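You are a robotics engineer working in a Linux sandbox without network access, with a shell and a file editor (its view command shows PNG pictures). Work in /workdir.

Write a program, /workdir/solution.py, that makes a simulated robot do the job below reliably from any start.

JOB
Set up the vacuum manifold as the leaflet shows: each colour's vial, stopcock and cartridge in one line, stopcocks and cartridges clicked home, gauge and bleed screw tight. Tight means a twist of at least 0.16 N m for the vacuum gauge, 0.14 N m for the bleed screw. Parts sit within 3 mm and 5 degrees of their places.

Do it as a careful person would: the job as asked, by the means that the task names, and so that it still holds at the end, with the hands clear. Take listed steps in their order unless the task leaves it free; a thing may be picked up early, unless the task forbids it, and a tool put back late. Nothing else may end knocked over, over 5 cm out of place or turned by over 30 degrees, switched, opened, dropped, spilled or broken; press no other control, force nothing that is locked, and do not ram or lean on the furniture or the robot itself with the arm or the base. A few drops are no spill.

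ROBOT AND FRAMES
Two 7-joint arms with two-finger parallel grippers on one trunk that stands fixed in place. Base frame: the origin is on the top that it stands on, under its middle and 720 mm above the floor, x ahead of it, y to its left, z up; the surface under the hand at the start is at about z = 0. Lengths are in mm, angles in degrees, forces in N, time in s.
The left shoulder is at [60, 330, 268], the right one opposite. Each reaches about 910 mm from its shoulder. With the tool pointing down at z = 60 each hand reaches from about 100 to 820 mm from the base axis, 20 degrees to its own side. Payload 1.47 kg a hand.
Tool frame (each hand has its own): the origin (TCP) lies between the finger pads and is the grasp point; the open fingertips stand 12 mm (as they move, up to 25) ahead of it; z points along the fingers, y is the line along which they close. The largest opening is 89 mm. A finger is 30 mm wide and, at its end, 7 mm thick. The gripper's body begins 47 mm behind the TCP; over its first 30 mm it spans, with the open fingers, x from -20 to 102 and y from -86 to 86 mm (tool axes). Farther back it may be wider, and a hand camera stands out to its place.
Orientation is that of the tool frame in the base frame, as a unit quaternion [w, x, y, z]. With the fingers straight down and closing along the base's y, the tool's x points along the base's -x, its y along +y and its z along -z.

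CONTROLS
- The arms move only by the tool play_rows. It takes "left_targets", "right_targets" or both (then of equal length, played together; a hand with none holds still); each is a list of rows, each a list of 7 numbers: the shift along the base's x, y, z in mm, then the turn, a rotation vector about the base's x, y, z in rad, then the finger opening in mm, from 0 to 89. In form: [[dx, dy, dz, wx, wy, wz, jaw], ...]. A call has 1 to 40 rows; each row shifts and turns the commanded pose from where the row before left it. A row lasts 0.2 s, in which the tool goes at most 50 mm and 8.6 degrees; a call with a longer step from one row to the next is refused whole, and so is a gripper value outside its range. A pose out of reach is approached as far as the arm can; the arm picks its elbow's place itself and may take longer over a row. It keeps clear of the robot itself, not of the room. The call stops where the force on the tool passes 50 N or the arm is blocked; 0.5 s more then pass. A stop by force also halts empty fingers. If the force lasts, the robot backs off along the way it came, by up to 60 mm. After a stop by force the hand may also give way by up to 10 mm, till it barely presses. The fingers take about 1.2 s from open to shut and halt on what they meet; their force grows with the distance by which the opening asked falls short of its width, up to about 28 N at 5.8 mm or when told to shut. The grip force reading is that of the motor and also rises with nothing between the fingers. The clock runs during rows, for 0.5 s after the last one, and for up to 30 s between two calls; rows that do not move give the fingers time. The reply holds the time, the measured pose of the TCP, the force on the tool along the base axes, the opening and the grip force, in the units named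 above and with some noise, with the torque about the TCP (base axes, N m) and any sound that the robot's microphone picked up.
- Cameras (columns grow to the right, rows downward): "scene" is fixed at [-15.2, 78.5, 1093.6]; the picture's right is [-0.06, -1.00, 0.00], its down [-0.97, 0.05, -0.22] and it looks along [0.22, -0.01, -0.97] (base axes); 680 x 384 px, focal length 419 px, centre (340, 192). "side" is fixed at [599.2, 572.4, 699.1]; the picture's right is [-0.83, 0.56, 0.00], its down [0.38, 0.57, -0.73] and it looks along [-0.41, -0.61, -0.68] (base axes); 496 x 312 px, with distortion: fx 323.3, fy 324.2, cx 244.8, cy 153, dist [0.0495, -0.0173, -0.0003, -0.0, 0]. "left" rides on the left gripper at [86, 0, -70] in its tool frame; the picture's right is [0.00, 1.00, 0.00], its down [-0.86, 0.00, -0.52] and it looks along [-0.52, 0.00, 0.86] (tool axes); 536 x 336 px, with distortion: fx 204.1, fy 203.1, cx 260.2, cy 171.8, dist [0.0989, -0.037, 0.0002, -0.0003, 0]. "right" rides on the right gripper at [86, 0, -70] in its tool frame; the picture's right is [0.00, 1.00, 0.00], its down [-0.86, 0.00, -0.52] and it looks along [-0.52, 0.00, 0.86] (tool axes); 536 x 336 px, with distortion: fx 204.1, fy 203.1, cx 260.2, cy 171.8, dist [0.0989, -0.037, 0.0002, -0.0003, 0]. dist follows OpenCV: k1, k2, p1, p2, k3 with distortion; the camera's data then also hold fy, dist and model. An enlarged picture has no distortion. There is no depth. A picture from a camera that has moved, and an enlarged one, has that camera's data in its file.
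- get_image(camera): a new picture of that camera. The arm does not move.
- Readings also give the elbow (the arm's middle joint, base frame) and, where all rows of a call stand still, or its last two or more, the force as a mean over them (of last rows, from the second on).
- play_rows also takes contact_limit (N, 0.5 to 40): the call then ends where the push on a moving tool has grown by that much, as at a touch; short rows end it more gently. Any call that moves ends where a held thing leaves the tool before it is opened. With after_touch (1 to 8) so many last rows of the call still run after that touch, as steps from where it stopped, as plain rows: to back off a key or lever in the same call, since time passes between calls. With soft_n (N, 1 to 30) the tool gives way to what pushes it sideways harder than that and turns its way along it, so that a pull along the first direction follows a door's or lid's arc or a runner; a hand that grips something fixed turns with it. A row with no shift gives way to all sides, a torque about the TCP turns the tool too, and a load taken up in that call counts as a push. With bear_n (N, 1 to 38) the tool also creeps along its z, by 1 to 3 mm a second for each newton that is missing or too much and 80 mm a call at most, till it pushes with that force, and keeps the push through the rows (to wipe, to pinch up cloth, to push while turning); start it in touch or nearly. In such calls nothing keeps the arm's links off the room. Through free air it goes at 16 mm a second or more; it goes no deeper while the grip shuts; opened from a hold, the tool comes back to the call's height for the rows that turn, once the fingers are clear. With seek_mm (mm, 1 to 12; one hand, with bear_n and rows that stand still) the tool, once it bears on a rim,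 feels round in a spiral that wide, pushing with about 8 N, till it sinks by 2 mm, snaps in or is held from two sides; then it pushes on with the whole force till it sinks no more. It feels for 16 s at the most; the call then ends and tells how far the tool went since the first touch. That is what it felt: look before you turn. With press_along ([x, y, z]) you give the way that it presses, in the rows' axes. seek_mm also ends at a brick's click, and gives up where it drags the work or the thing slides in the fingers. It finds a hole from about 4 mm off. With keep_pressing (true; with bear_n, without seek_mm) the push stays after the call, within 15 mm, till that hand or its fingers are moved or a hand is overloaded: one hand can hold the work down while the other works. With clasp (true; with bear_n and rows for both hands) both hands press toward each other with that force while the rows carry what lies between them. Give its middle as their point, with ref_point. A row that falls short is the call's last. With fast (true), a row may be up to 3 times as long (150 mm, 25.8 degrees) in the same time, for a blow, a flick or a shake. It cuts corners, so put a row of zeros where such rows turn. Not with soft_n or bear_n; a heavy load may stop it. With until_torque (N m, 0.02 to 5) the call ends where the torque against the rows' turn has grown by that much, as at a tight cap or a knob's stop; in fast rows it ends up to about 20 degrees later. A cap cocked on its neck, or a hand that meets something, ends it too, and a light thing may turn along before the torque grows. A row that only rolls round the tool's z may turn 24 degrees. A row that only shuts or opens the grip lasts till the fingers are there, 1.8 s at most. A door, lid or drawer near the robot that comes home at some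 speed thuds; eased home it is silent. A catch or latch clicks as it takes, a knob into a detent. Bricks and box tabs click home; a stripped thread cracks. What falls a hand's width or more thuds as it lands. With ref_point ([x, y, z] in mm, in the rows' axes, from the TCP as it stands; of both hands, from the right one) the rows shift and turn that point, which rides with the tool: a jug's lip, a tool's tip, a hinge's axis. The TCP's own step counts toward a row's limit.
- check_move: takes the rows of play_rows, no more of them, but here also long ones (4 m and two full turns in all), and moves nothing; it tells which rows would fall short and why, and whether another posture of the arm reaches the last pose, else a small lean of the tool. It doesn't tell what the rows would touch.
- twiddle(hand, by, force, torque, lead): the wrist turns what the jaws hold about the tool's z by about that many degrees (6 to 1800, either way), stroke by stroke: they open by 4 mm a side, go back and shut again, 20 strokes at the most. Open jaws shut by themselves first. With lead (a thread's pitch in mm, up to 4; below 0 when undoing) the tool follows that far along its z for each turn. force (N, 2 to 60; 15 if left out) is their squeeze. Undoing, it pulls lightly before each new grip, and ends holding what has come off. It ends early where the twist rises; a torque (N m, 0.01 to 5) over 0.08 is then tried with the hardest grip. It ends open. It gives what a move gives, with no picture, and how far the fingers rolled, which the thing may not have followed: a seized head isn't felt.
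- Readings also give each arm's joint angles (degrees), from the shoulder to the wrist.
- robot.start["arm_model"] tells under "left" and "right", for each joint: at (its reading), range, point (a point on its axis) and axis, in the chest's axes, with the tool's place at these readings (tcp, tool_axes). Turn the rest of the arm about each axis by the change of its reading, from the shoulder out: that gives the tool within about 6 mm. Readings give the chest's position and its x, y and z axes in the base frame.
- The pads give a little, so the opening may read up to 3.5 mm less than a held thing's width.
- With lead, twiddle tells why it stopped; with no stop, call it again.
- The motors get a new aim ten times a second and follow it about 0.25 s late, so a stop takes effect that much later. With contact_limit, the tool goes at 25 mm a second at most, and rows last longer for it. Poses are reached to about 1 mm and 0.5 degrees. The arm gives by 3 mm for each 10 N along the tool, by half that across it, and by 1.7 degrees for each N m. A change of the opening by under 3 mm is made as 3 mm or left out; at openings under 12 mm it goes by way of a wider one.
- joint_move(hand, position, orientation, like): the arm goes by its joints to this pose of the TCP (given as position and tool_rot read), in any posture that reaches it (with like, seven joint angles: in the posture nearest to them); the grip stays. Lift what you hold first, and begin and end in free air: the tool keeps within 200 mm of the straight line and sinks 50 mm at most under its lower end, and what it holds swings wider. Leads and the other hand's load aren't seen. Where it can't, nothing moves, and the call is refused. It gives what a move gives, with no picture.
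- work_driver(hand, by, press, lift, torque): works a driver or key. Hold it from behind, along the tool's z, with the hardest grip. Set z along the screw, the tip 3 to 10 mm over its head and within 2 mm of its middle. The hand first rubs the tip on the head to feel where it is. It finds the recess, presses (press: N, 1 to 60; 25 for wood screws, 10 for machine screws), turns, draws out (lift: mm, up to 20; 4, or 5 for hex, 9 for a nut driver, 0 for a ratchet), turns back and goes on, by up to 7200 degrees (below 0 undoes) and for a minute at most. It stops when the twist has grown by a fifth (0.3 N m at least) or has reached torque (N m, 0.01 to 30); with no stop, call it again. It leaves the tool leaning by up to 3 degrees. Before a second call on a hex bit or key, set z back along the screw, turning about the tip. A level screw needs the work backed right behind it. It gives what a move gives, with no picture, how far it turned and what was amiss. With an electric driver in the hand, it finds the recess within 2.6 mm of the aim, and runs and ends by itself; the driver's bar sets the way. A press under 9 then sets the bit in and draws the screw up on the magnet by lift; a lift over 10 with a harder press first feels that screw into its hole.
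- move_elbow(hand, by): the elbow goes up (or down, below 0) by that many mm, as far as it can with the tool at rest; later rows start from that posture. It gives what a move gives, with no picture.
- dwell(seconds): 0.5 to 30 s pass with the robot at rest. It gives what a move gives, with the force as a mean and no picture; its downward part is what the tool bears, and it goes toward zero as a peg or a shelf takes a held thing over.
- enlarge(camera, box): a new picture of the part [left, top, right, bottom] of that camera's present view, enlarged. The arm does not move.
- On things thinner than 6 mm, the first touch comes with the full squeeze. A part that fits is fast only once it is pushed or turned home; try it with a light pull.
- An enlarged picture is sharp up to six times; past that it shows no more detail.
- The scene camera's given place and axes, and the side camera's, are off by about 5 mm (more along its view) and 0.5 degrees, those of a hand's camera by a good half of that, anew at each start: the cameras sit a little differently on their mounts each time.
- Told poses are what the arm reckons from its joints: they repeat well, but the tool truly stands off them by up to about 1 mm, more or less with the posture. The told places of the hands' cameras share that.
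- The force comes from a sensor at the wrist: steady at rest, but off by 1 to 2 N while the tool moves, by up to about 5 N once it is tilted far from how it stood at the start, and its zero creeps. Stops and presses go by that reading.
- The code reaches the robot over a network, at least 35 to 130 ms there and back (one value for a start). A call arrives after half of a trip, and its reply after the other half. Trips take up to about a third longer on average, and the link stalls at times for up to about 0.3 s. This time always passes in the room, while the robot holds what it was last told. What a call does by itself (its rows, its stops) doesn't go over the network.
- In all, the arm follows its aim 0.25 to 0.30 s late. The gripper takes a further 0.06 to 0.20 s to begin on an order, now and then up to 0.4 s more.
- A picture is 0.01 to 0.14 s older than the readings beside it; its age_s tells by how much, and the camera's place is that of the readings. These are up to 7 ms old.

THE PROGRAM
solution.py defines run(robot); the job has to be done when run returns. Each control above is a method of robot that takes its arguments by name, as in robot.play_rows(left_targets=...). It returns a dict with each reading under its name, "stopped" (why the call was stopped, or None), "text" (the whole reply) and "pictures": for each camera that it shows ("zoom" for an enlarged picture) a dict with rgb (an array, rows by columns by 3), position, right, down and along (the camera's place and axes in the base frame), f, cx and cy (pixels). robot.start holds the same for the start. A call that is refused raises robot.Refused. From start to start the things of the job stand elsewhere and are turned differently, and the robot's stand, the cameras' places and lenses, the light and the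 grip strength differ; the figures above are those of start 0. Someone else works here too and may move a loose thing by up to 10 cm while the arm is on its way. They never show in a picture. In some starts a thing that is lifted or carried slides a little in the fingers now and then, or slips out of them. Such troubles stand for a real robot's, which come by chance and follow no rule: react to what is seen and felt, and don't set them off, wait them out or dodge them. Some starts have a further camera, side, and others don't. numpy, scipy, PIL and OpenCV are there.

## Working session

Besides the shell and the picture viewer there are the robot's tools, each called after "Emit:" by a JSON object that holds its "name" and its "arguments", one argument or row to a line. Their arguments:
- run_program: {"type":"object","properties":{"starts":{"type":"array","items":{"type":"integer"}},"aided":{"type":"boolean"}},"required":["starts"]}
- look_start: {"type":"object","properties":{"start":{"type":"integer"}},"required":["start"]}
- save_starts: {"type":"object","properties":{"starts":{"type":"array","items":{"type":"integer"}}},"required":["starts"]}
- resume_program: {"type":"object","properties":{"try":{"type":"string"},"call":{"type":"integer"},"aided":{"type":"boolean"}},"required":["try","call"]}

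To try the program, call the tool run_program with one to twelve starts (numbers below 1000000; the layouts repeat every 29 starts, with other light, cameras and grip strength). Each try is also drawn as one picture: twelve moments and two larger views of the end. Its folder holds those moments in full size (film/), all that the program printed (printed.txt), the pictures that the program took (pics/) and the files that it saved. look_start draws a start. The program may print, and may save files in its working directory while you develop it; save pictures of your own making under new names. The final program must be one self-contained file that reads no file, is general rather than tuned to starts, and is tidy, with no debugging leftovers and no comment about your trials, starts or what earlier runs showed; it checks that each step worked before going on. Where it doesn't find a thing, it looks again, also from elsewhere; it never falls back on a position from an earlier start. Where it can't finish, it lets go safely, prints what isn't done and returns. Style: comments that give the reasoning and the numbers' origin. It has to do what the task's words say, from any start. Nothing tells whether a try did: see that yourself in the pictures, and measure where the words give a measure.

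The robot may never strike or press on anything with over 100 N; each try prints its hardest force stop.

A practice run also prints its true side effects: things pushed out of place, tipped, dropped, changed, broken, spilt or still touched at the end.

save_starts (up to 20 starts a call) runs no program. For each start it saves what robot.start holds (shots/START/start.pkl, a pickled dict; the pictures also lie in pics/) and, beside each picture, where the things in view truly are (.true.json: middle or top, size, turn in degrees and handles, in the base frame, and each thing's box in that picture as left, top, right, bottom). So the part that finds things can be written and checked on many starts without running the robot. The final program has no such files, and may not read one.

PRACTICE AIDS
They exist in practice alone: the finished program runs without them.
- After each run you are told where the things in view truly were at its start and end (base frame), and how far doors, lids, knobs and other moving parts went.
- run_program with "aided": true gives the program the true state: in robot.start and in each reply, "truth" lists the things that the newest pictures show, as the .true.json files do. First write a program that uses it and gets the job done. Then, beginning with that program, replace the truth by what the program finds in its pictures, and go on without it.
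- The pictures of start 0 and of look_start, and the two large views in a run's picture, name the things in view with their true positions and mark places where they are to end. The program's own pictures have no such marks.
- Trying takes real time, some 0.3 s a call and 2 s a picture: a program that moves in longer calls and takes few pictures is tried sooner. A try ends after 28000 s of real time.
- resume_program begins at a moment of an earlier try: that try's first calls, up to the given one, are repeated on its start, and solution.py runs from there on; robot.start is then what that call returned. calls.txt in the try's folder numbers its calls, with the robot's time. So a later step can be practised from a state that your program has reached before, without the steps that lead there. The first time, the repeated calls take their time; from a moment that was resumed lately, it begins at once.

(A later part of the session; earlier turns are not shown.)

```bash
cd /workdir && cat dev/src/01_base.py dev/src/02_shapes.py
```

```text
"""Set up the vacuum manifold in the leaflet's order: vials, lid, gauge and bleed screw,
stopcocks, cartridges.

Each thing is a small model of boxes and cylinders. The same models are fitted to the edges in
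the hand cameras' pictures and keep the hands clear of the room. A part that stands is taken from
above and set in at once; one that lies is taken across its side and passed to the other hand,
which holds it from its top. Lengths are in mm, angles in degrees, forces in N.
"""
import itertools

import cv2
import numpy as np
from scipy.spatial.transform import Rotation

X, Y, Z = np.eye(3)


class Setback(Exception):
    """A step did not work out; the part is looked for and tried anew."""


# ---------------------------------------------------------------------------------------------
# Poses, as 4 x 4 matrices
# ---------------------------------------------------------------------------------------------

def norm(v):
    return np.linalg.norm(v, axis=-1)


def unit(v):
    v = np.asarray(v, float)
    return v / np.maximum(norm(v), 1e-9)[..., None]


def turn(axis, degrees):
    return Rotation.from_rotvec(unit(axis) * np.radians(degrees)).as_matrix()


def angle(a, b):
    return np.degrees(np.arccos(np.clip(np.sum(unit(a) * unit(b), -1), -1, 1)))


def frame(origin=(0, 0, 0), axes=np.eye(3)):
    pose = np.eye(4)
    pose[:3, :3], pose[:3, 3] = axes, origin
    return pose


def inverse(pose):
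    return frame(-pose[:3, :3].T @ pose[:3, 3], pose[:3, :3].T)


def place(pose, points):
    return np.asarray(points, float) @ pose[:3, :3].T + pose[:3, 3]


def shifted(pose, step):
    return frame(pose[:3, 3] + step, pose[:3, :3])


def axes_along(z, x=(0.8, 0.6, 0.01)):
    """Axes with this z and with their x as near to the given one as can be."""
    y = unit(np.cross(z, x))
    return np.stack([np.cross(y, unit(z)), y, unit(z)], 1)


def pointing_down(yaw, lean=0):
    """Tool axes. At yaw 0 the camera is on the robot's side; a lean lifts the camera's side."""
    return turn(Z, yaw) @ np.diag([-1.0, 1, -1]) @ turn(Y, lean)


def levelled(pose, height):
    """The pose stood upright at this height, with its heading kept."""
    return frame([*pose[:2, 3], height], axes_along(Z, pose[:3, 0]))


# ---------------------------------------------------------------------------------------------
# Shapes
# ---------------------------------------------------------------------------------------------

COLOURS = ("red", "yellow", "green", "blue")
LOOKS = COLOURS + ("white", "dark", "any")      # how a solid stands out from what is behind it

# Which stretch of a rim shows as an edge: where it bounds the solid's outline, where it faces
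# the camera (a painted band's end), or wherever it is in sight (a face unlike its sides).
OUTLINE, NEAR, WHOLE = range(3)


class Solid:
    """A box, or a cylinder along z, in its thing's frame."""

    def __init__(self, x, y, z, look=None, rims=(OUTLINE, OUTLINE), round_=False, clear=False):
        low, high = np.array([x, y, z], float).T
        self.middle, self.half = (low + high) / 2, (high - low) / 2
        self.look, self.rims, self.round, self.clear = look, rims, round_, clear

    def distance(self, points):
        """Signed distance from the surface, below 0 inside."""
        q = np.abs(points - self.middle)
        if self.round:
            q = np.stack([np.hypot(q[..., 0], q[..., 1]), q[..., 2]], -1) - self.half[1:]
        else:
            q = q - self.half
        return norm(np.maximum(q, 0)) + np.minimum(q.max(-1), 0)

    def crossing(self, points, rays):
        """Where each line enters and leaves; 0.3 mm is shaved off so that own edges miss."""
        p, half = points - self.middle, np.maximum(self.half - 0.3, 1e-3)
        rays = np.where(np.abs(rays) < 1e-6, 1e-6, rays)
        ends = (-half - p) / rays, (half - p) / rays
        enter, leave = np.minimum(*ends).max(-1), np.maximum(*ends).min(-1)
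        if self.round:
            a = (rays[:, :2] ** 2).sum(1)
            b = (p[:, :2] * rays[:, :2]).sum(1) / a
            chord = np.sqrt(np.maximum(b * b - ((p[:, :2] ** 2).sum(1) - half[0] ** 2) / a, 0))
            enter, leave = np.maximum(enter, -b - chord), np.minimum(leave, -b + chord)
        return enter, leave

    def surface(self, spacing):
        counts = np.ceil(2 * self.half / spacing).astype(int) + 1
        grid = np.array(list(itertools.product(*[np.linspace(-1, 1, n) for n in counts])))
        grid = grid[np.abs(grid).max(1) > 0.999]
        if self.round:
            grid[:, :2] = unit(grid[:, :2]) * np.abs(grid[:, :2]).max(1, keepdims=True)
        return self.middle + grid * self.half

    def edges(self):
        """Edge samples: point, tangent, the two faces' normals, the outward way, the rule."""
        def spread(half):
            count = int(np.clip(half / 2, 1, 10))
            return (np.arange(count) + 0.5) / count * 2 * half - half

        def around(count):
            return [turn(Z, 360 * k / count)[:, 0] for k in range(count)]

        if self.round:
            radius, half = self.half[1:]
            walls = [(r * radius, r) for r in around(int(np.clip(2 * radius, 6, 30)))]
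            posts = [(r * radius, turn(Z, -7.5) @ r, turn(Z, 7.5) @ r) for r in around(24)]
        else:
            half, sides = self.half[2], [X, Y, -X, -Y]
            walls = [(n * self.half + t * s, n) for n, t in zip(sides, sides[1:] + sides)
                     for s in spread(abs(t @ self.half))]
            posts = [((a + b) * self.half, a, b) for a, b in zip(sides, sides[1:] + sides)]
        for end, rule in zip((-Z, Z), self.rims):
            for point, normal in walls if rule is not None else ():
                out = {OUTLINE: normal + end, NEAR: end, WHOLE: normal}[rule]
                yield self.middle + point + end * half, np.cross(Z, normal), normal, end, out, rule
        for point, a, b in posts if half > 1.5 else ():
            for s in spread(half):
                yield self.middle + point + s * Z, Z, a, b, a + b, OUTLINE


def cylinder(radius, z, look=None, rims=(OUTLINE, OUTLINE), at=(0, 0), clear=False):
    x, y = ((c - radius, c + radius) for c in at)
    return Solid(x, y, z, look, rims, True, clear)


class Shape:
    """Solids that move as one."""

    def __init__(self, *solids):
        self.solids = solids
        corners = np.array([s.middle + k * s.half for s in solids for k in (-1, 1)])
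        self.middle = (corners.min(0) + corners.max(0)) / 2
        self.radius = norm(corners.max(0) - self.middle)
        rows = [(*e, LOOKS.index(s.look)) for s in solids if s.look for e in s.edges()]
        self.edges = [np.array(column) for column in zip(*rows)]

    def distance(self, points):
        return np.min([s.distance(points) for s in self.solids], 0)

    def surface(self, spacing):
        return np.concatenate([s.surface(spacing) for s in self.solids])

    def hides(self, points, rays, looks):
        """No edge shows behind a solid, nor in front of one of its own colour."""
        hidden = np.zeros(len(points), bool)
        for solid in self.solids:
            if not solid.clear:
                enter, leave = solid.crossing(points, rays)
                alike = solid.look in COLOURS and looks == LOOKS.index(solid.look)
                hidden |= (enter < leave) & ((leave > 0) | alike)
        return hidden


class Thing:
    def __init__(self, name, shape, pose=None):
        self.name, self.shape, self.pose = name, shape, pose

    @property
    def middle(self):
        return place(self.pose, self.shape.middle)

    def distance(self, points):
        return self.shape.distance(place(inverse(self.pose), points))


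# All sizes below were measured in pictures. The tank and the lid share one frame: x runs from the
# gauge's end to the bleed screw's, y toward the handle, and the places lie in one line 6 mm off
# the middle, 42 mm apart.
LINE = {name: np.array([42.0 * k - 105, -6, 0])
        for k, name in enumerate(("gauge",) + COLOURS + ("bleed",))}
RING_HEIGHT = 41
LID_HEIGHT = 86         # the tank is 92 high and the lid's skirt sinks 6 into it
PORT_HEIGHT = 25        # over the lid's underside

TANK = Shape(
    *[Solid((-122, 122), y, (0, 92), clear=True) for y in ((-38, -35), (35, 38))],
    *[Solid(x, (-38, 38), (0, 92), clear=True) for x in ((-122, -119), (119, 122))],
    Solid((-92, 92), (-29, 17), (0, RING_HEIGHT)),
    *[cylinder(16, (RING_HEIGHT,) * 2, c, (None, WHOLE), LINE[c][:2]) for c in COLOURS])
LID = Shape(
    Solid((-118, 118), (-34, 34), (0, 6)),
    Solid((-125, 125), (-41, 41), (6, 14), "white", (None, OUTLINE)),
    Solid((-19, 19), (26, 36), (14, 38)),
    cylinder(8.8, (16, PORT_HEIGHT), "yellow", at=LINE["gauge"][:2]),
    cylinder(7.4, (16, PORT_HEIGHT), "dark", at=LINE["bleed"][:2]),
    *[cylinder(7.2, (15, PORT_HEIGHT - 1), c, at=LINE[c][:2]) for c in COLOURS])
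FITTINGS_HOLDER = Shape(
    Solid((-95, 95), (-85, 85), (0, 16), "dark"),
    *[cylinder(r, (16, 16), "dark", (None, WHOLE), (x, y)) for x, y, r in
      [(-40, -62, 5.4), (40, -62, 3.8)] + [(x, y, 2.6) for x in (-69, -23, 23, 69) for y in (0, 55)]])
VIAL_HOLDER = Shape(Solid((-95, 95), (-20, 20), (0, 25), "dark"))
# A leaflet's frame lies in its face, with x along the foot and y up the slope.
LEAFLET = Shape(Solid((-210, 210), (0, 298), (0, 0), "white", (None, WHOLE)),
                Solid((-215, 215), (0, 303), (-130, 0), clear=True))
LEAFLET_SLOPE = 63


class Part(Thing):
    """A part that is set in. Its frame starts at its lower tip, with z up its axis.

    length: from tip to top.
    spot:   how far up the axis the patch lies by which it is noticed in a picture.
    rests:  the ways it can rest: its axes, and the tip's height (below 0 where it is in a hole).
    waist:  the stretch of the axis to hold it across, and its width there.
    head:   how deep the fingers reach over its top, and its width there.
    seat:   the tip's height over the table when it is home.
    """

    def __init__(self, kind, colour=None):
        self.kind, self.colour = kind, colour
        self.line = LINE[colour or kind] if kind != "lid" else np.zeros(3)
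        self.leads = []
        upright, upside_down = np.eye(3), turn(X, 180)
        if kind == "vial":
            shape = Shape(cylinder(7.8, (0, 34), clear=True),
                          cylinder(7.9, (34, 43), "any", (None, None), clear=True),
                          cylinder(8.3, (43.2, 68), colour, (OUTLINE, NEAR)),
                          cylinder(7.9, (72, 74), "any", (None, WHOLE), clear=True))
            self.length, self.spot, self.seat = 74, 59, 8
            self.rests = [(upright, 5), (turn(X, 90), 8)]
            self.waist, self.head = (8, 70, 16), (17, 16)
        elif kind == "stopcock":
            shape = Shape(cylinder(2, (0.4, 7), colour, (OUTLINE, None)),
                          cylinder(6.5, (7, 28), colour),
                          Solid((6.5, 9), (-2.5, 2.5), (11, 17)),
                          Solid((9.5, 11.7), (-1.8, 1.8), (8.6, 24.2), "white"))
            self.length, self.spot, self.seat = 28, 16.5, 104
            # It rolls until the lever meets the table, 20 degrees below the level.
            self.rests = [(turn(X, 90) @ turn(Z, roll), 6.5) for roll in (-20, 200)] + [(upright, -7)]
            self.waist, self.head = (8, 27, 18), (8, 18)
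        elif kind == "cartridge":
            shape = Shape(cylinder(1.8, (0.4, 7), "white", (OUTLINE, None)),
                          cylinder(5, (7, 12)),
                          cylinder(7.75, (12, 35), "white", (None, None)),
                          cylinder(8.1, (35.2, 66.5), colour, (NEAR, NEAR)),
                          cylinder(7.75, (67, 70.5)),
                          cylinder(10.5, (70.5, 73), "white"))
            self.length, self.spot, self.seat = 73, 51, 125
            self.rests = [(turn(X, 87.3), 7.2), (upside_down, 73), (upright, -8)]
            self.waist, self.head = (13, 68, 16), (15, 21)
        elif kind == "gauge":
            shape = Shape(cylinder(4.5, (0, 9), "yellow", (OUTLINE, None)),
                          cylinder(8.7, (8.4, 17), "yellow", (OUTLINE, None)),
                          cylinder(19.9, (17.5, 36), "dark"),
                          cylinder(18.3, (36, 36.4), "white", (None, WHOLE)))
            self.length, self.spot, self.seat = 37, 32, 103.5
            self.rests = [(upright, 0), (turn(X, 90), 20), (upside_down, 37), (upright, -8)]
            self.waist, self.head = (17, 37, 40), (13, 40)
        elif kind == "bleed":
            shape = Shape(cylinder(3.2, (0.4, 10), "any", (OUTLINE, None)),
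                          cylinder(7.7, (9.4, 17), "any", (WHOLE, None)),
                          cylinder(11.8, (16.6, 29.5), "any", (WHOLE, WHOLE)))
            self.length, self.spot, self.seat = 30, 26, 103.5
            self.rests = [(upright, 0), (turn(X, 90), 12), (turn(X, 63), 3), (upside_down, 30), (upright, -8)]
            self.waist, self.head = (18, 30, 25), (11, 25)
        else:
            shape, self.seat = LID, LID_HEIGHT
        titles = {"gauge": "vacuum gauge", "bleed": "bleed screw", "lid": "manifold lid"}
        super().__init__(titles.get(kind, f"{colour} {kind}"), shape)
```

```bash
cd /workdir && cat dev/src/03_vision.py
```

```text
# ---------------------------------------------------------------------------------------------
# Pictures, and fitting shapes to them
# ---------------------------------------------------------------------------------------------

def feature(rgb, look):
    """How much each pixel has this look, scaled so that a sure edge steps by about 1 or more."""
    r, g, b = rgb[..., 0], rgb[..., 1], rgb[..., 2]
    if look == "white":
        return np.log(np.minimum(np.minimum(r, g), b) + 12) / 0.12
    if look == "dark":
        return np.log(g + 12) / -0.12
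    if look == "any":
        # Bare steel may match the bench in brightness, yet differ from it in tint.
        return (np.log(g + 12) + 1j * np.log((b + 12) / (r + 12))) / 0.05
    excess = {"red": lambda: (r - np.maximum(g, b) - 0.6 * np.abs(g - b)) / (r + 15) / 0.45,
              "yellow": lambda: (np.minimum(r, g) - b) / (np.maximum(r, g) + 15) / 0.5,
              "green": lambda: (g - np.maximum(r, b)) / (g + 15) / 0.35,
              "blue": lambda: (b - np.maximum(r, g)) / (b + 15) / 0.45}[look]()
    return 3 * np.clip(excess, 0, 1)


class View:
    """An enlarged picture, which has no distortion, or several from one spot joined into one."""

    def __init__(self, pictures, camera):
        first = pictures[0]
        self.camera, self.f = camera, first["f"]
        self.told = frame(first["position"], Rotation.from_matrix(
            np.array([first["right"], first["down"], first["along"]]).T).as_matrix())
        # Each picture's corners, in pixels of the first one and from the optical axis.
        spans = [(np.array([(0, 0), p["rgb"].shape[1::-1]]) - (p["cx"], p["cy"])) * self.f / p["f"]
                 for p in pictures]
        self.centre = -np.min(spans, (0, 1))
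        self.size = tuple(np.round(np.max(spans, (0, 1)) + self.centre).astype(int))
        self.rgb = np.full((*self.size[::-1], 3), np.median(first["rgb"], (0, 1)), np.float32)
        for picture, span in zip(pictures, spans):
            scale = self.f / picture["f"]
            warp = np.c_[np.eye(2) * scale, span[0] + self.centre + (scale - 1) / 2]
            cv2.warpAffine(picture["rgb"].astype(np.float32), warp, self.size, self.rgb,
                           borderMode=cv2.BORDER_TRANSPARENT)
        self.rgb = cv2.GaussianBlur(self.rgb, (0, 0), 0.7) * camera.balance(self.rgb)

    @property
    def pose(self):
        return self.told @ self.camera.correction

    @property
    def eye(self):
        return self.pose[:3, 3]

    def pixel(self, points):
        p = place(inverse(self.pose), points)
        return self.f * p[..., :2] / np.maximum(p[..., 2:], 1) + self.centre - 0.5

    def shows(self, points):
        uv = self.pixel(points)
        return ((uv > 2) & (uv < np.array(self.size) - 3)).all(-1)

    def ray(self, pixel):
        return self.pose[:3, :3] @ unit([*(np.asarray(pixel) + 0.5 - self.centre), self.f])

    def at_height(self, ray, height):
        return self.eye + ray * (height - self.eye[2]) / min(ray[2], -1e-3)

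    def sample(self, uv):
        uv = uv.astype(np.float32)      # OpenCV takes under 32768 rows at a time
        return np.concatenate([cv2.remap(self.rgb, uv[k:k + 30000], None, cv2.INTER_LINEAR,
                                         borderMode=cv2.BORDER_REPLICATE)
                               for k in range(0, len(uv), 30000)])

    def patches(self, colour):
        """Rays to the patches of a colour that have the size of a part, a port or a ring."""
        mask = (feature(self.rgb, colour) > 1.4).astype(np.uint8)
        _, _, stats, centres = cv2.connectedComponentsWithStats(mask)
        rays = []
        for area, centre in zip(stats[1:, 4], centres[1:]):
            ray = self.ray(centre)
            depth = (self.at_height(ray, 20) - self.eye) @ self.pose[:3, 2]
            if ray[2] < -0.3 and 50 < area * (depth / self.f) ** 2 < 2500:
                rays.append(ray)
        return rays

    def outlines(self, solid, look, area, cell, yaws=(0,), count=6, sides=None):
        """Level poses at which the solid's upper rim matches edges best, by a matched filter."""
        height = solid.middle[2] + solid.half[2]
        x, y = (np.arange(low, high, cell) for low, high in area)
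        ground = np.stack([*np.meshgrid(x, y, indexing="ij"), np.full((len(x), len(y)), height)], -1)
        level = feature(cv2.GaussianBlur(self.sample(self.pixel(ground)), (0, 0), 0.8), look)
        # Slopes as complex numbers; squared, they lose their sign, for rims of no known contrast.
        power = 2 if look == "any" else 1
        slopes = [2 * (np.gradient(c, axis=0) + 1j * np.gradient(c, axis=1))
                  for c in (level.real, level.imag)]
        field = sum(s ** power for s in slopes)
        field = field / (np.abs(field) + 0.5) * self.shows(ground)
        flat = Solid(*[(-h, h) for h in solid.half], rims=(None, WHOLE), round_=solid.round)
        rim = [(e[0], e[2]) for e in flat.edges() if e[5] == WHOLE and (sides is None or sides(e[2]))]
        reach = int(norm(solid.half[:2]) / cell) + 2
        best, heading = np.zeros((2, len(x), len(y)))
        for yaw in yaws:
            kernel = np.zeros((2 * reach + 1,) * 2, complex)
            for point, normal in rim:
                i, j = np.round((turn(Z, yaw) @ point)[:2] / cell).astype(int) + reach
                kernel[i, j] += complex(*(turn(Z, yaw) @ -normal)[:2]) ** power / len(rim)
            match = sum(cv2.filter2D(np.float32(part(field)), -1, np.float32(part(kernel)),
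                                     borderType=cv2.BORDER_CONSTANT) for part in (np.real, np.imag))
            heading[match > best] = yaw
            best = np.maximum(best, match)
        poses = []
        for _ in range(count):
            i, j = np.unravel_index(best.argmax(), best.shape)
            if best[i, j] < 0.2:
                break
            poses.append(frame([x[i], y[j], 0], turn(Z, heading[i, j])))
            best[max(i - reach // 2, 0):i + reach // 2, max(j - reach // 2, 0):j + reach // 2] = 0
        return poses


def find_edges(view, shape, poses, reach, screens=()):
    """Look for the shape's edges within reach of where each pose puts them.

    Gives, for each edge sample in sight: the pose's number, the point, the way across the edge,
    how far that way the picture's edge lies (mm), how sure it is (0 to 1), and the search's step.
    Last come the pose numbers of the samples that the screens hide or the picture misses.
    """
    points, tangents, face_a, face_b, outward, rules, looks = shape.edges
    axes, origins = poses[:, :3, :3], poses[:, :3, 3]
    eyes = np.einsum("hji,hj->hi", axes, view.eye - origins)
    a, b = (eyes @ n.T > (points * n).sum(1) for n in (face_a, face_b))
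    h, i = np.nonzero(np.choose(rules, [a ^ b, a, a | b]))
    rays = unit(eyes[h] - points[i])
    world = np.einsum("nij,nj->ni", axes[h], points[i]) + origins[h]
    bare, seen = ~shape.hides(points[i], rays, looks[i]), view.shows(world)
    for screen in screens:
        sight = unit(view.eye - origins[0])
        if norm(np.cross(screen.middle - origins[0], sight)) < screen.shape.radius + 2 * shape.radius:
            local = inverse(screen.pose)
            seen &= ~screen.shape.hides(place(local, world), unit(view.eye - world) @ local[:3, :3].T, looks[i])
    missed, seen = h[bare & ~seen], bare & seen
    h, i, rays, world = h[seen], i[seen], rays[seen], world[seen]
    if not len(h):
        return h, world, world, *np.zeros((3, 0)), missed
    across = unit(np.cross(tangents[i], rays))
    across *= np.sign((across * outward[i]).sum(1))[:, None]
    across = np.einsum("nij,nj->ni", axes[h], across)
    uv = view.pixel(world)
    per_mm = view.pixel(world + across) - uv
    step = np.maximum(reach / 4, 1.1 / np.maximum(norm(per_mm), 0.1))
    rgb = view.sample(uv[:, None] + np.arange(-5, 6)[:, None] * (per_mm * step[:, None])[:, None])
    drop = np.zeros((len(h), 9))
    for k in np.unique(looks[i]):
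        level = feature(rgb[looks[i] == k], LOOKS[k])
        change = level[:, :-2] - level[:, 2:]
        drop[looks[i] == k] = np.abs(change) if LOOKS[k] == "any" else np.maximum(change, 0)
    # Take the nearest clear peak, so that a strong edge close by doesn't draw a faint one away.
    offsets = np.arange(-4, 5)
    padded = np.pad(drop, ((0, 0), (1, 1)))
    peaks = (drop >= padded[:, :-2]) & (drop >= padded[:, 2:])
    pick = (peaks * np.tanh(drop / 1.5) * (1 - 0.03 * offsets ** 2)).argmax(1)
    left, peak, right = (padded[np.arange(len(h)), pick + k] for k in range(3))
    fine = 0.5 * (right - left) / np.maximum(2 * peak - left - right, 1e-6)
    return h, world, across, (offsets[pick] + fine) * step, np.minimum(peak, 1), step, missed


FREE = (30, 30, 30, 40, 40, 40)             # how far a fit may stray: mm along, degrees round x, y, z
LEVEL = (30, 30, 0.05, 0.05, 0.05, 40)      # for what rests on the table


def fit(views, shape, poses, stray=FREE, axes=np.eye(3), screens=(), reaches=(5, 5, 3, 2, 1.2)):
    """Move all these poses till the shape's edges lie on the pictures'; gives (score, pose).

    The score is the share of the edges that are met. stray is meant along and round axes.
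    """
    poses = np.array(poses, float).reshape(-1, 4, 4)
    both = np.kron(np.eye(2), axes)
    prior = both @ np.diag(np.r_[stray[:3], np.radians(stray[3:])] ** -2.0) @ both.T
    strayed = np.zeros((len(poses), 6))
    for stage, reach in enumerate((*reaches, 1.2)):
        count = len(poses)
        middles = poses[:, :3, :3] @ shape.middle + poses[:, :3, 3]
        h, points, across, offset, sure, step, missed = map(
            np.concatenate, zip(*[find_edges(v, shape, poses, reach, screens) for v in views]))
        met = sure ** 2 / (1 + (offset / np.maximum(step, 0.65)) ** 4)
        # A pose that leaves few edges in sight is marked down, or it would win too easily.
        score = np.bincount(h, met, count) / (
            np.bincount(h, minlength=count) + 0.25 * np.bincount(missed, minlength=count) + 3 * len(views))
        if stage == len(reaches):
            return score.max(), poses[score.argmax()]
        # Neighbouring samples err alike, so each counts as good to a few steps only.
        weight = sure ** 2 / (1 + (offset / (2 * step)) ** 2) ** 2 / (2 * step) ** 2
        slope = np.c_[across, np.cross(points - middles[h], across)]
        sums = np.zeros((count, 6, 7))
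        np.add.at(sums, h, (weight[:, None] * slope)[:, :, None] * np.c_[slope, offset][:, None])
        move = np.linalg.solve(sums[:, :, :6] + prior, sums[:, :, 6:] - prior @ strayed[..., None])[..., 0]
        strayed += move
        poses[:, :3, :3] = Rotation.from_rotvec(move[:, 3:]).as_matrix() @ poses[:, :3, :3]
        poses[:, :3, 3] = middles + move[:, :3] - poses[:, :3, :3] @ shape.middle
        if stage >= 1:      # carry only the better half on
            keep = np.argsort(-score)[:max(4, count // 2)]
            poses, strayed = poses[keep], strayed[keep]
```

```bash
cd /workdir && cat dev/src/04_robot.py
```

```text
# ---------------------------------------------------------------------------------------------
# The robot: hands, arms and cameras
# ---------------------------------------------------------------------------------------------

CAMERA_PLACE = np.array([86.3, 0, -70.3])       # in the tool's frame
HAND_SHAPES = {}


def finger_reach(opening):
    """How far the fingertips stand ahead of the TCP; each finger swings on a 55 mm link."""
    return np.sqrt(55 ** 2 - (max(opening - 18, 0) / 2) ** 2) - 29.5


def hand_shape(opening):
    """The hand at this opening in the tool's frame, and points on its surface."""
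    opening = round(opening)
    if opening not in HAND_SHAPES:
        pad, tip, knuckle = opening / 2, finger_reach(opening), 56 + 0.34 * opening
        fingers = [Solid((-width, width), sorted((side * inner, side * outer)), (tip - far, tip - near))
                   for side in (-1, 1) for width, inner, outer, near, far in (
                       (15, pad, pad + 7, 0, 16), (16, pad, pad + 13, 16, 34),
                       (16, pad, pad + 18, 34, 70), (8, pad + 18, pad + 31, 42, 58),
                       (8, pad + 18, knuckle, 58, 95))]
        body = [Solid((-23, 23), (-53, 53), (-80, -47)), Solid((-33, 33), (-54, 54), (-150, -80)),
                Solid((-53, -33), (-20, 20), (-140, -78)),          # the cable's socket
                Solid((70, 112), (-24, 24), (-104, -50)),           # the camera
                Solid((33, 70), (-10, 10), (-135, -95))]            # and its bracket
        points = np.concatenate([s.surface(7.6) for s in fingers] + [s.surface(16) for s in body])
        HAND_SHAPES[opening] = Shape(*fingers, *body), points
    return HAND_SHAPES[opening]


class Room:
    """What is known to stand on the bench."""

    def __init__(self):
        # The trunk is a foot, a plate and a mast that leans back by 16 degrees.
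        self.things = [
            Thing("trunk", Shape(cylinder(46, (0, 90)), Solid((-115, 73), (-33, 33), (84, 110))), frame()),
            Thing("mast", Shape(Solid((-18, 18), (-28, 28), (0, 950))), frame((0, 0, 105), turn(Y, -16)))]

    def distance(self, points, skip=(), within=40):
        """Each point's distance from the nearest thing, cut off at within."""
        nearest = np.full(points.shape[:-1], float(within))
        for thing in self.things:
            if thing.pose is not None and thing not in skip:
                near = norm(points - thing.middle) < thing.shape.radius + within
                if near.any():
                    nearest[near] = np.minimum(nearest[near], thing.distance(points[near]))
        return nearest


class Camera:
    def __init__(self, arm, lens):
        self.arm, self.lens = arm, lens
        self.size = np.array(lens["rgb"].shape[1::-1])
        self.correction = np.eye(4)     # from its told place to its true one
        self.gains = None

    def balance(self, rgb):
        """Gains that take the colour cast out; the first view is mostly of the blue-grey bench."""
        if self.gains is None:
            bench = np.median(rgb, (0, 1))
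            self.gains = np.float32(bench.mean() / bench * (0.94, 1, 1.04))
        return self.gains

    def enlarge(self, middle, zoom):
        size = self.size / zoom
        corner = np.clip(middle - size / 2, 0, self.size - size)
        box = [int(v) for v in (*corner, *(corner + size))]
        return self.arm.robot.enlarge(camera=self.arm.name, box=box)["pictures"]["zoom"]

    def panorama(self):
        """All that lies above the fingers in the picture, at about 1 mm a pixel from 500 mm."""
        return View([self.enlarge(self.size * (u, v), 2.5)
                     for v in (0.2, 0.53) for u in (0.2, 0.5, 0.8)], self)

    def look(self, point, span):
        """A view that is span mm high where the point is."""
        lens, tool = self.lens, self.arm.pose
        mount = frame(CAMERA_PLACE, turn(Y, -31.2) @ turn(Z, 90))
        p = place(inverse(tool @ mount), point)
        flat = p[:2] / max(p[2], 1)
        spread = min(flat @ flat, 2)
        k1, k2 = lens["dist"][:2] if "dist" in lens else (0, 0)
        middle = lens["f"] * flat * (1 + k1 * spread + k2 * spread ** 2) + (lens["cx"], lens["cy"])
        zoom = np.clip(self.size[1] * p[2] / (lens["f"] * span), 1.05, 6)
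        return View([self.enlarge(middle, zoom)], self)


def spin(radians, axis):
    return Rotation.from_rotvec(np.multiply.outer(radians, axis)).as_matrix()


class Arm:
    # The links as arm_model gives them, each in the frame of the joint before it, mm.
    UPPER, FORE, HAND = np.array([[52.5, 0, 293], [-77.5, 0, 342.5], [-76, 0, 246.8]])
    FLIP = np.diag([-1.0, -1, 1])
    # Balls that cover the arm: four from the shoulder to the elbow, four down the forearm, the
    # wrist, and two behind the hand.
    RADII = np.array([72, 62, 62, 72, 55, 50, 48, 48, 56, 46, 44])
    HIGH = 100          # joint moves keep the hand this high, over anything small and unnoticed

    def __init__(self, robot, name, room, readings):
        self.robot, self.name, self.room, self.readings = robot, name, room, readings
        model = robot.start["arm_model"][name]
        self.shoulder = np.array(robot.start["chest position"]) + model["point"][0]
        self.side = np.sign(self.shoulder[1])
        self.limits = np.radians(model["range"])
        # Folded farther than this, the shoulder, the elbow or the wrist would meet the arm itself.
        self.limits[1, 0], self.limits[3, 1], self.limits[5, 1] = np.radians([-88, 174, 142])
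        # The left arm counts its four rolling joints the other way round.
        self.signs = np.array([-self.side, 1] * 3 + [-self.side])
        self.base = Thing("base", Shape(cylinder(65, (0, 16)), cylinder(62, (16, 330)),
                                        Solid((-95, 0), (-30, 30), (0, 75))),
                          frame(self.shoulder * (1, 1, 0)))
        room.things.append(self.base)
        self.camera = Camera(self, robot.start["pictures"][name])
        self.opening = min(self.gap, 89)
        self.other = None
        self.load = self.grip = None        # the part in the hand, and its pose in the tool's frame

    # -- readings

    def read(self, key):
        return np.array(self.readings[f"{self.name}_{key}"], float)

    @property
    def pose(self):
        return frame(self.read("position"), Rotation.from_quat(np.roll(self.read("tool_rot"), -1)).as_matrix())

    @property
    def joints(self):
        return np.radians(self.read("joint angles")) * self.signs

    @property
    def gap(self):
        return float(self.read("finger_gap"))

    def call(self, control, **arguments):
        try:
            reply = getattr(self.robot, control)(**arguments)
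        except self.robot.Refused as refusal:
            raise Setback(f"{control} was refused: {refusal}") from None
        self.readings.update(reply)
        trace(self, control, arguments, reply)  # DEV
        return reply

    # -- kinematics

    def forward(self, q):
        """The tool's pose and the balls' middles, for one posture or many."""
        upper = spin(q[..., 0], Z) @ spin(q[..., 1], Y) @ spin(q[..., 2], Z)
        fore = upper @ spin(q[..., 3], Y)
        hand = fore @ spin(q[..., 4], Z) @ spin(q[..., 5], Y)
        elbow = self.shoulder + upper @ self.UPPER
        wrist = elbow + fore @ self.FORE
        tool = np.tile(np.eye(4), q.shape[:-1] + (1, 1))
        tool[..., :3, :3], tool[..., :3, 3] = hand @ spin(q[..., 6], Z) @ self.FLIP, wrist + hand @ self.HAND
        balls = ([self.shoulder + upper[..., 2] * k for k in (0, 100, 200)] + [elbow]
                 + [wrist - fore[..., 2] * k for k in (300, 225, 150, 75, 0)]
                 + [tool[..., :3, 3] - hand[..., 2] * k for k in (250, 185)])
        return tool, np.stack(balls, -2)

    def solutions(self, tool):
        """All postures for a pose: with the last joint given, the other six follow in closed form."""
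        q7 = np.radians(np.arange(-168, 169, 2.0))
        hand = tool[:3, :3] @ self.FLIP @ spin(-q7, Z)
        span, pivot = tool[:3, 3] - hand @ self.HAND - self.shoulder, hand[:, :, 1]
        a, b = norm(self.UPPER), norm(self.FORE)
        found = []
        with np.errstate(invalid="ignore", divide="ignore"):
            # The elbow's angle follows from the wrist's distance. The forearm then has to lie
            # square to the sixth joint's axis, which leaves two ways.
            q4 = (np.arccos(np.clip((norm(span) ** 2 - a * a - b * b) / (2 * a * b), -1, 1))
                  + np.arctan2(*self.UPPER[::2]) - np.arctan2(*self.FORE[::2]))
            inner = spin(-q4, Y) @ self.UPPER + self.FORE
            flat = span - (span * pivot).sum(1)[:, None] * pivot
            cosine = np.where(norm(span) < a + b - 8, inner[:, 2] / norm(flat), np.nan)[:, None]
            for way, over in itertools.product((1, -1), repeat=2):
                z = cosine * unit(flat) + way * np.sqrt(1 - cosine ** 2) * np.cross(pivot, unit(flat))
                x = (span - inner[:, 2:] * z) / inner[:, :1]
                fore = np.stack([x, np.cross(z, x), z], -1)
                u, w = fore @ spin(-q4, Y), fore.transpose(0, 2, 1) @ hand
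                found.append(np.stack([
                    np.arctan2(over * u[:, 1, 2], over * u[:, 0, 2]), over * np.arccos(u[:, 2, 2]),
                    np.arctan2(over * u[:, 2, 1], -over * u[:, 2, 0]), q4,
                    np.arctan2(-w[:, 0, 1], w[:, 1, 1]), np.arctan2(-w[:, 2, 0], w[:, 2, 2]), q7], 1))
        q = np.concatenate(found)
        return q[(self.slack(q) > np.radians(5)).all(1)]

    def slack(self, q):
        return np.minimum(q - self.limits[:, 0], self.limits[:, 1] - q)

    def link_clearance(self, q, beside=None):
        """For each posture, how far the links stay from the room, from the arm's own upper part
        and from the other arm, if that one's posture is given."""
        tool, balls = self.forward(q)
        room = self.room.distance(balls, (self.base, self.load), 100) - self.RADII
        column = self.base.distance(balls[:, 6:]) - self.RADII[6:]
        ends = tool[:, None, :3, 3] + [(0, 0, -95), CAMERA_PLACE] @ tool[:, :3, :3].transpose(0, 2, 1)
        lower, radii = np.concatenate([balls[:, 7:], ends], 1), np.r_[self.RADII[7:], 55, 35]
        own = norm(lower[:, :, None] - balls[:, None, :3]) - radii[:, None] - self.RADII[:3]
        gaps = [room.min(1), column.min(1), own.min((1, 2)), (balls[..., 2] - self.RADII).min(1) - 20]
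        if beside is not None:
            others = self.other.forward(beside)[1]
            gaps.append((norm(balls[:, :, None] - others) - self.RADII[:, None] - self.RADII).min((1, 2)) - 15)
        return np.min(gaps, 0)

    def posture(self, tool, like=None, beside=None):
        """The best clear posture for a pose, or None. Like another, or else the least contorted."""
        q = self.solutions(tool)
        if len(q):
            if like is None:
                cost = self.strain(q) + 0.15 * np.abs(q - self.joints).max(1)
            else:
                cost = norm(q - like)
            q = q[np.argsort(cost)][:150]
            q = q[self.link_clearance(q, beside) > 0]
        return q[0] if len(q) else None

    def strain(self, q):
        """Low with the elbow up, the forearm unrolled and every joint well within its range."""
        tight = np.maximum(0.45 - self.slack(q), 0)
        return 0.6 * q[..., 2] ** 2 + 0.3 * q[..., 4] ** 2 + 4 * (tight ** 2).sum(-1)

    def postures(self, tools, beside=None):
        """Postures along a short way through these poses, each near the one before; or None."""
        chain = [self.posture(tools[0], None, beside)]
        for tool in tools[1:]:
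            if chain[-1] is not None:
                q = self.posture(tool, chain[-1], beside)
                chain.append(q if q is not None and np.abs(q - chain[-1]).max() < 0.9 else None)
        return None if chain[-1] is None else chain

    def outline(self):
        """Points on the hand and on what it holds, in the tool's frame."""
        points = hand_shape(self.gap)[1]
        return np.r_[points, place(self.grip, self.load.shape.surface(12))] if self.load else points

    def clearance_from(self, points):
        """How far these points stay from this arm as it stands, with its hand and load."""
        balls, local = self.forward(self.joints)[1], place(inverse(self.pose), points)
        gaps = [(norm(points[:, None] - balls) - self.RADII).min()]
        if norm(local).min() < 220:
            gaps.append(hand_shape(self.gap)[0].distance(local).min())
            if self.load:
                gaps.append(self.load.shape.distance(place(inverse(self.grip), local)).min())
        return min(gaps)

    # -- moves by the joints

    def sweep(self, q, outline, with_other=True):
        """For each posture in turn: the clearance of the whole arm, and the hand's lowest point."""
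        links = self.link_clearance(q, self.other.joints if with_other else None) + 15
        for tool, gap in zip(self.forward(q)[0], links):
            points = place(tool, outline)
            gap = min(gap, self.room.distance(points, (self.load, self.other.load), 25).min())
            if with_other:
                gap = min(gap, self.other.clearance_from(points[::3]) - 10)
            yield gap, points[:, 2].min()

    def route(self, goal, with_other=True):
        """Postures that lead to the goal on straight lines in joint space, or None."""
        start, outline = self.joints, self.outline()
        gaps, lows = zip(*self.sweep(np.array([start, goal]), outline, with_other))
        if gaps[1] < 3:
            return None

        def clear(a, b):
            count = int(norm(np.diff(self.forward(np.linspace(a, b, 6))[0][:, :3, 3], axis=0)).sum() / 18
                        + np.abs(b - a).max() / 0.15) + 3
            q = np.linspace(a, b, count)
            q = q[np.argsort(np.abs(np.arange(count) - count / 2) % 4, kind="stable")]
            # An end that lies close to something lowers the demands, but only in its own vicinity.
            away = np.stack([norm(q - start), norm(q - goal)], 1)
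            need_gap = np.minimum((np.array(gaps) - 1 + 20 * away).min(1), 14)
            need_low = np.minimum((np.array(lows) - 3 + 60 * away).min(1), self.HIGH)
            return all(gap >= g and low >= h for (gap, low), g, h in
                       zip(self.sweep(q, outline, with_other), need_gap, need_low))

        if clear(start, goal):
            return [goal]

        def vias(q):
            """The posture itself, the same raised and drawn toward the middle, and chance ones."""
            tool = self.forward(q)[0]
            outward = (tool[:3, 3] - self.shoulder) * (1, 1, 0)
            found = [q]
            for rise, draw in itertools.product((60, 140, 260), (0, 0.6)):
                step = rise * Z + draw * (unit(outward) * 380 - outward)
                found.append(self.posture(shifted(tool, step), q))
            found += list(q + np.random.default_rng(0).normal(0, 0.35, (14, 7)))
            return [v for v in found if v is not None and self.slack(v).min() > 0.05]

        firsts = [v for k, v in enumerate(vias(start)) if k == 0 or clear(start, v)]
        lasts = [v for k, v in enumerate(vias(goal)) if k == 0 or clear(v, goal)]
        pairs = sorted(itertools.product(firsts, lasts),
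                       key=lambda p: norm(np.diff([start, *p, goal], axis=0)).sum())
        for first, last in pairs[1:60]:
            if clear(first, last):
                return [q for q, was in ((first, start), (last, goal)) if q is not was] + [goal]
        return None

    def travel(self, goal):
        """Go to a posture. The other arm makes way where it is in the way and holds nothing."""
        route = self.route(goal)
        if route is None and not self.other.load:
            self.other.park()
            route = self.route(goal)
        if route is None:
            raise Setback(f"the {self.name} arm has no clear way")
        for q in route:
            self.swing(q)

    def swing(self, goal):
        """One joint move; in halves where it would stray more than joint_move allows."""
        start = self.joints
        way = self.forward(np.linspace(start, goal, 9))[0]
        tips = way[:, :3, 3]
        if (norm(tips - np.linspace(tips[0], tips[-1], 9)).max() > 150
                or tips[:, 2].min() < tips[[0, -1], 2].min() - 35):
            self.swing((start + goal) / 2)
            self.swing(goal)
        elif np.abs(goal - start).max() > 0.005:
            try:
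                reply = self.call("joint_move", hand=self.name, position=tips[-1].tolist(),
                                  orientation=np.roll(Rotation.from_matrix(way[-1, :3, :3]).as_quat(), 1).tolist(),
                                  like=(np.degrees(goal) * self.signs).tolist())
            except Setback:
                # Joint moves keep farther from the other arm than rows do: go the same way by rows.
                if not self.reaches(*way[1:]):
                    raise
                return self.glide(*way[1:], step=45)
            if reply["stopped"] or norm(self.pose[:3, 3] - tips[-1]) > 10:
                raise Setback(f"the {self.name} arm was stopped on its way: {reply['stopped']}")

    def park(self):
        """Swing out to the arm's own side, high over the bench and out of all views."""
        spot = self.shoulder * (1, 1, 0) + (170, self.side * 380, 400)
        options = [self.posture(frame(spot, pointing_down(yaw))) for yaw in range(0, 360, 45)]
        options = [q for q in options if q is not None]
        if options and norm(self.pose[:3, 3] - spot) > 20:
            for q in self.route(min(options, key=lambda q: np.abs(q - self.joints).max() + self.strain(q))) or ():
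                self.swing(q)

    # -- moves along lines

    def rows(self, *goals, step=25, swivel=7):
        """Rows that lead through these poses, none longer than step or turning more than swivel."""
        rows = []
        for start, goal in zip((self.pose,) + goals, goals):
            shift = goal[:3, 3] - start[:3, 3]
            twist = Rotation.from_matrix(goal[:3, :3] @ start[:3, :3].T).as_rotvec()
            count = int(max(norm(shift) / step, np.degrees(norm(twist)) / swivel)) + 1
            rows += [[*(shift / count).tolist(), *(twist / count).tolist(), float(self.opening)]] * count
        return rows

    def play(self, rows, **options):
        return self.call("play_rows", **{f"{self.name}_targets": rows}, **options)

    def reaches(self, *goals):
        """Whether the controller can take the tool through these poses on straight lines."""
        rows = self.rows(*goals, step=200, swivel=60)
        return "short" not in self.call("check_move", **{f"{self.name}_targets": rows})["text"]

    def glide(self, *goals, step=25):
        rows = self.rows(*goals, step=step)
        for k in range(0, len(rows), 40):
            reply = self.play(rows[k:k + 40])
            if reply["stopped"]:
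                raise Setback(f"the {self.name} hand was stopped: {reply['stopped']}")

    def feel(self, goal, limit, step=5):
        """Go gently till something is touched; gives how far from the goal the tool stopped."""
        rows = self.rows(goal, step=max(step, norm(goal[:3, 3] - self.pose[:3, 3]) / 39))
        self.play(rows, contact_limit=limit)
        return norm(goal[:3, 3] - self.pose[:3, 3])

    def set_fingers(self, opening):
        self.opening = min(opening, 89)
        self.play([[0, 0, 0, 0, 0, 0, float(self.opening)]])
```

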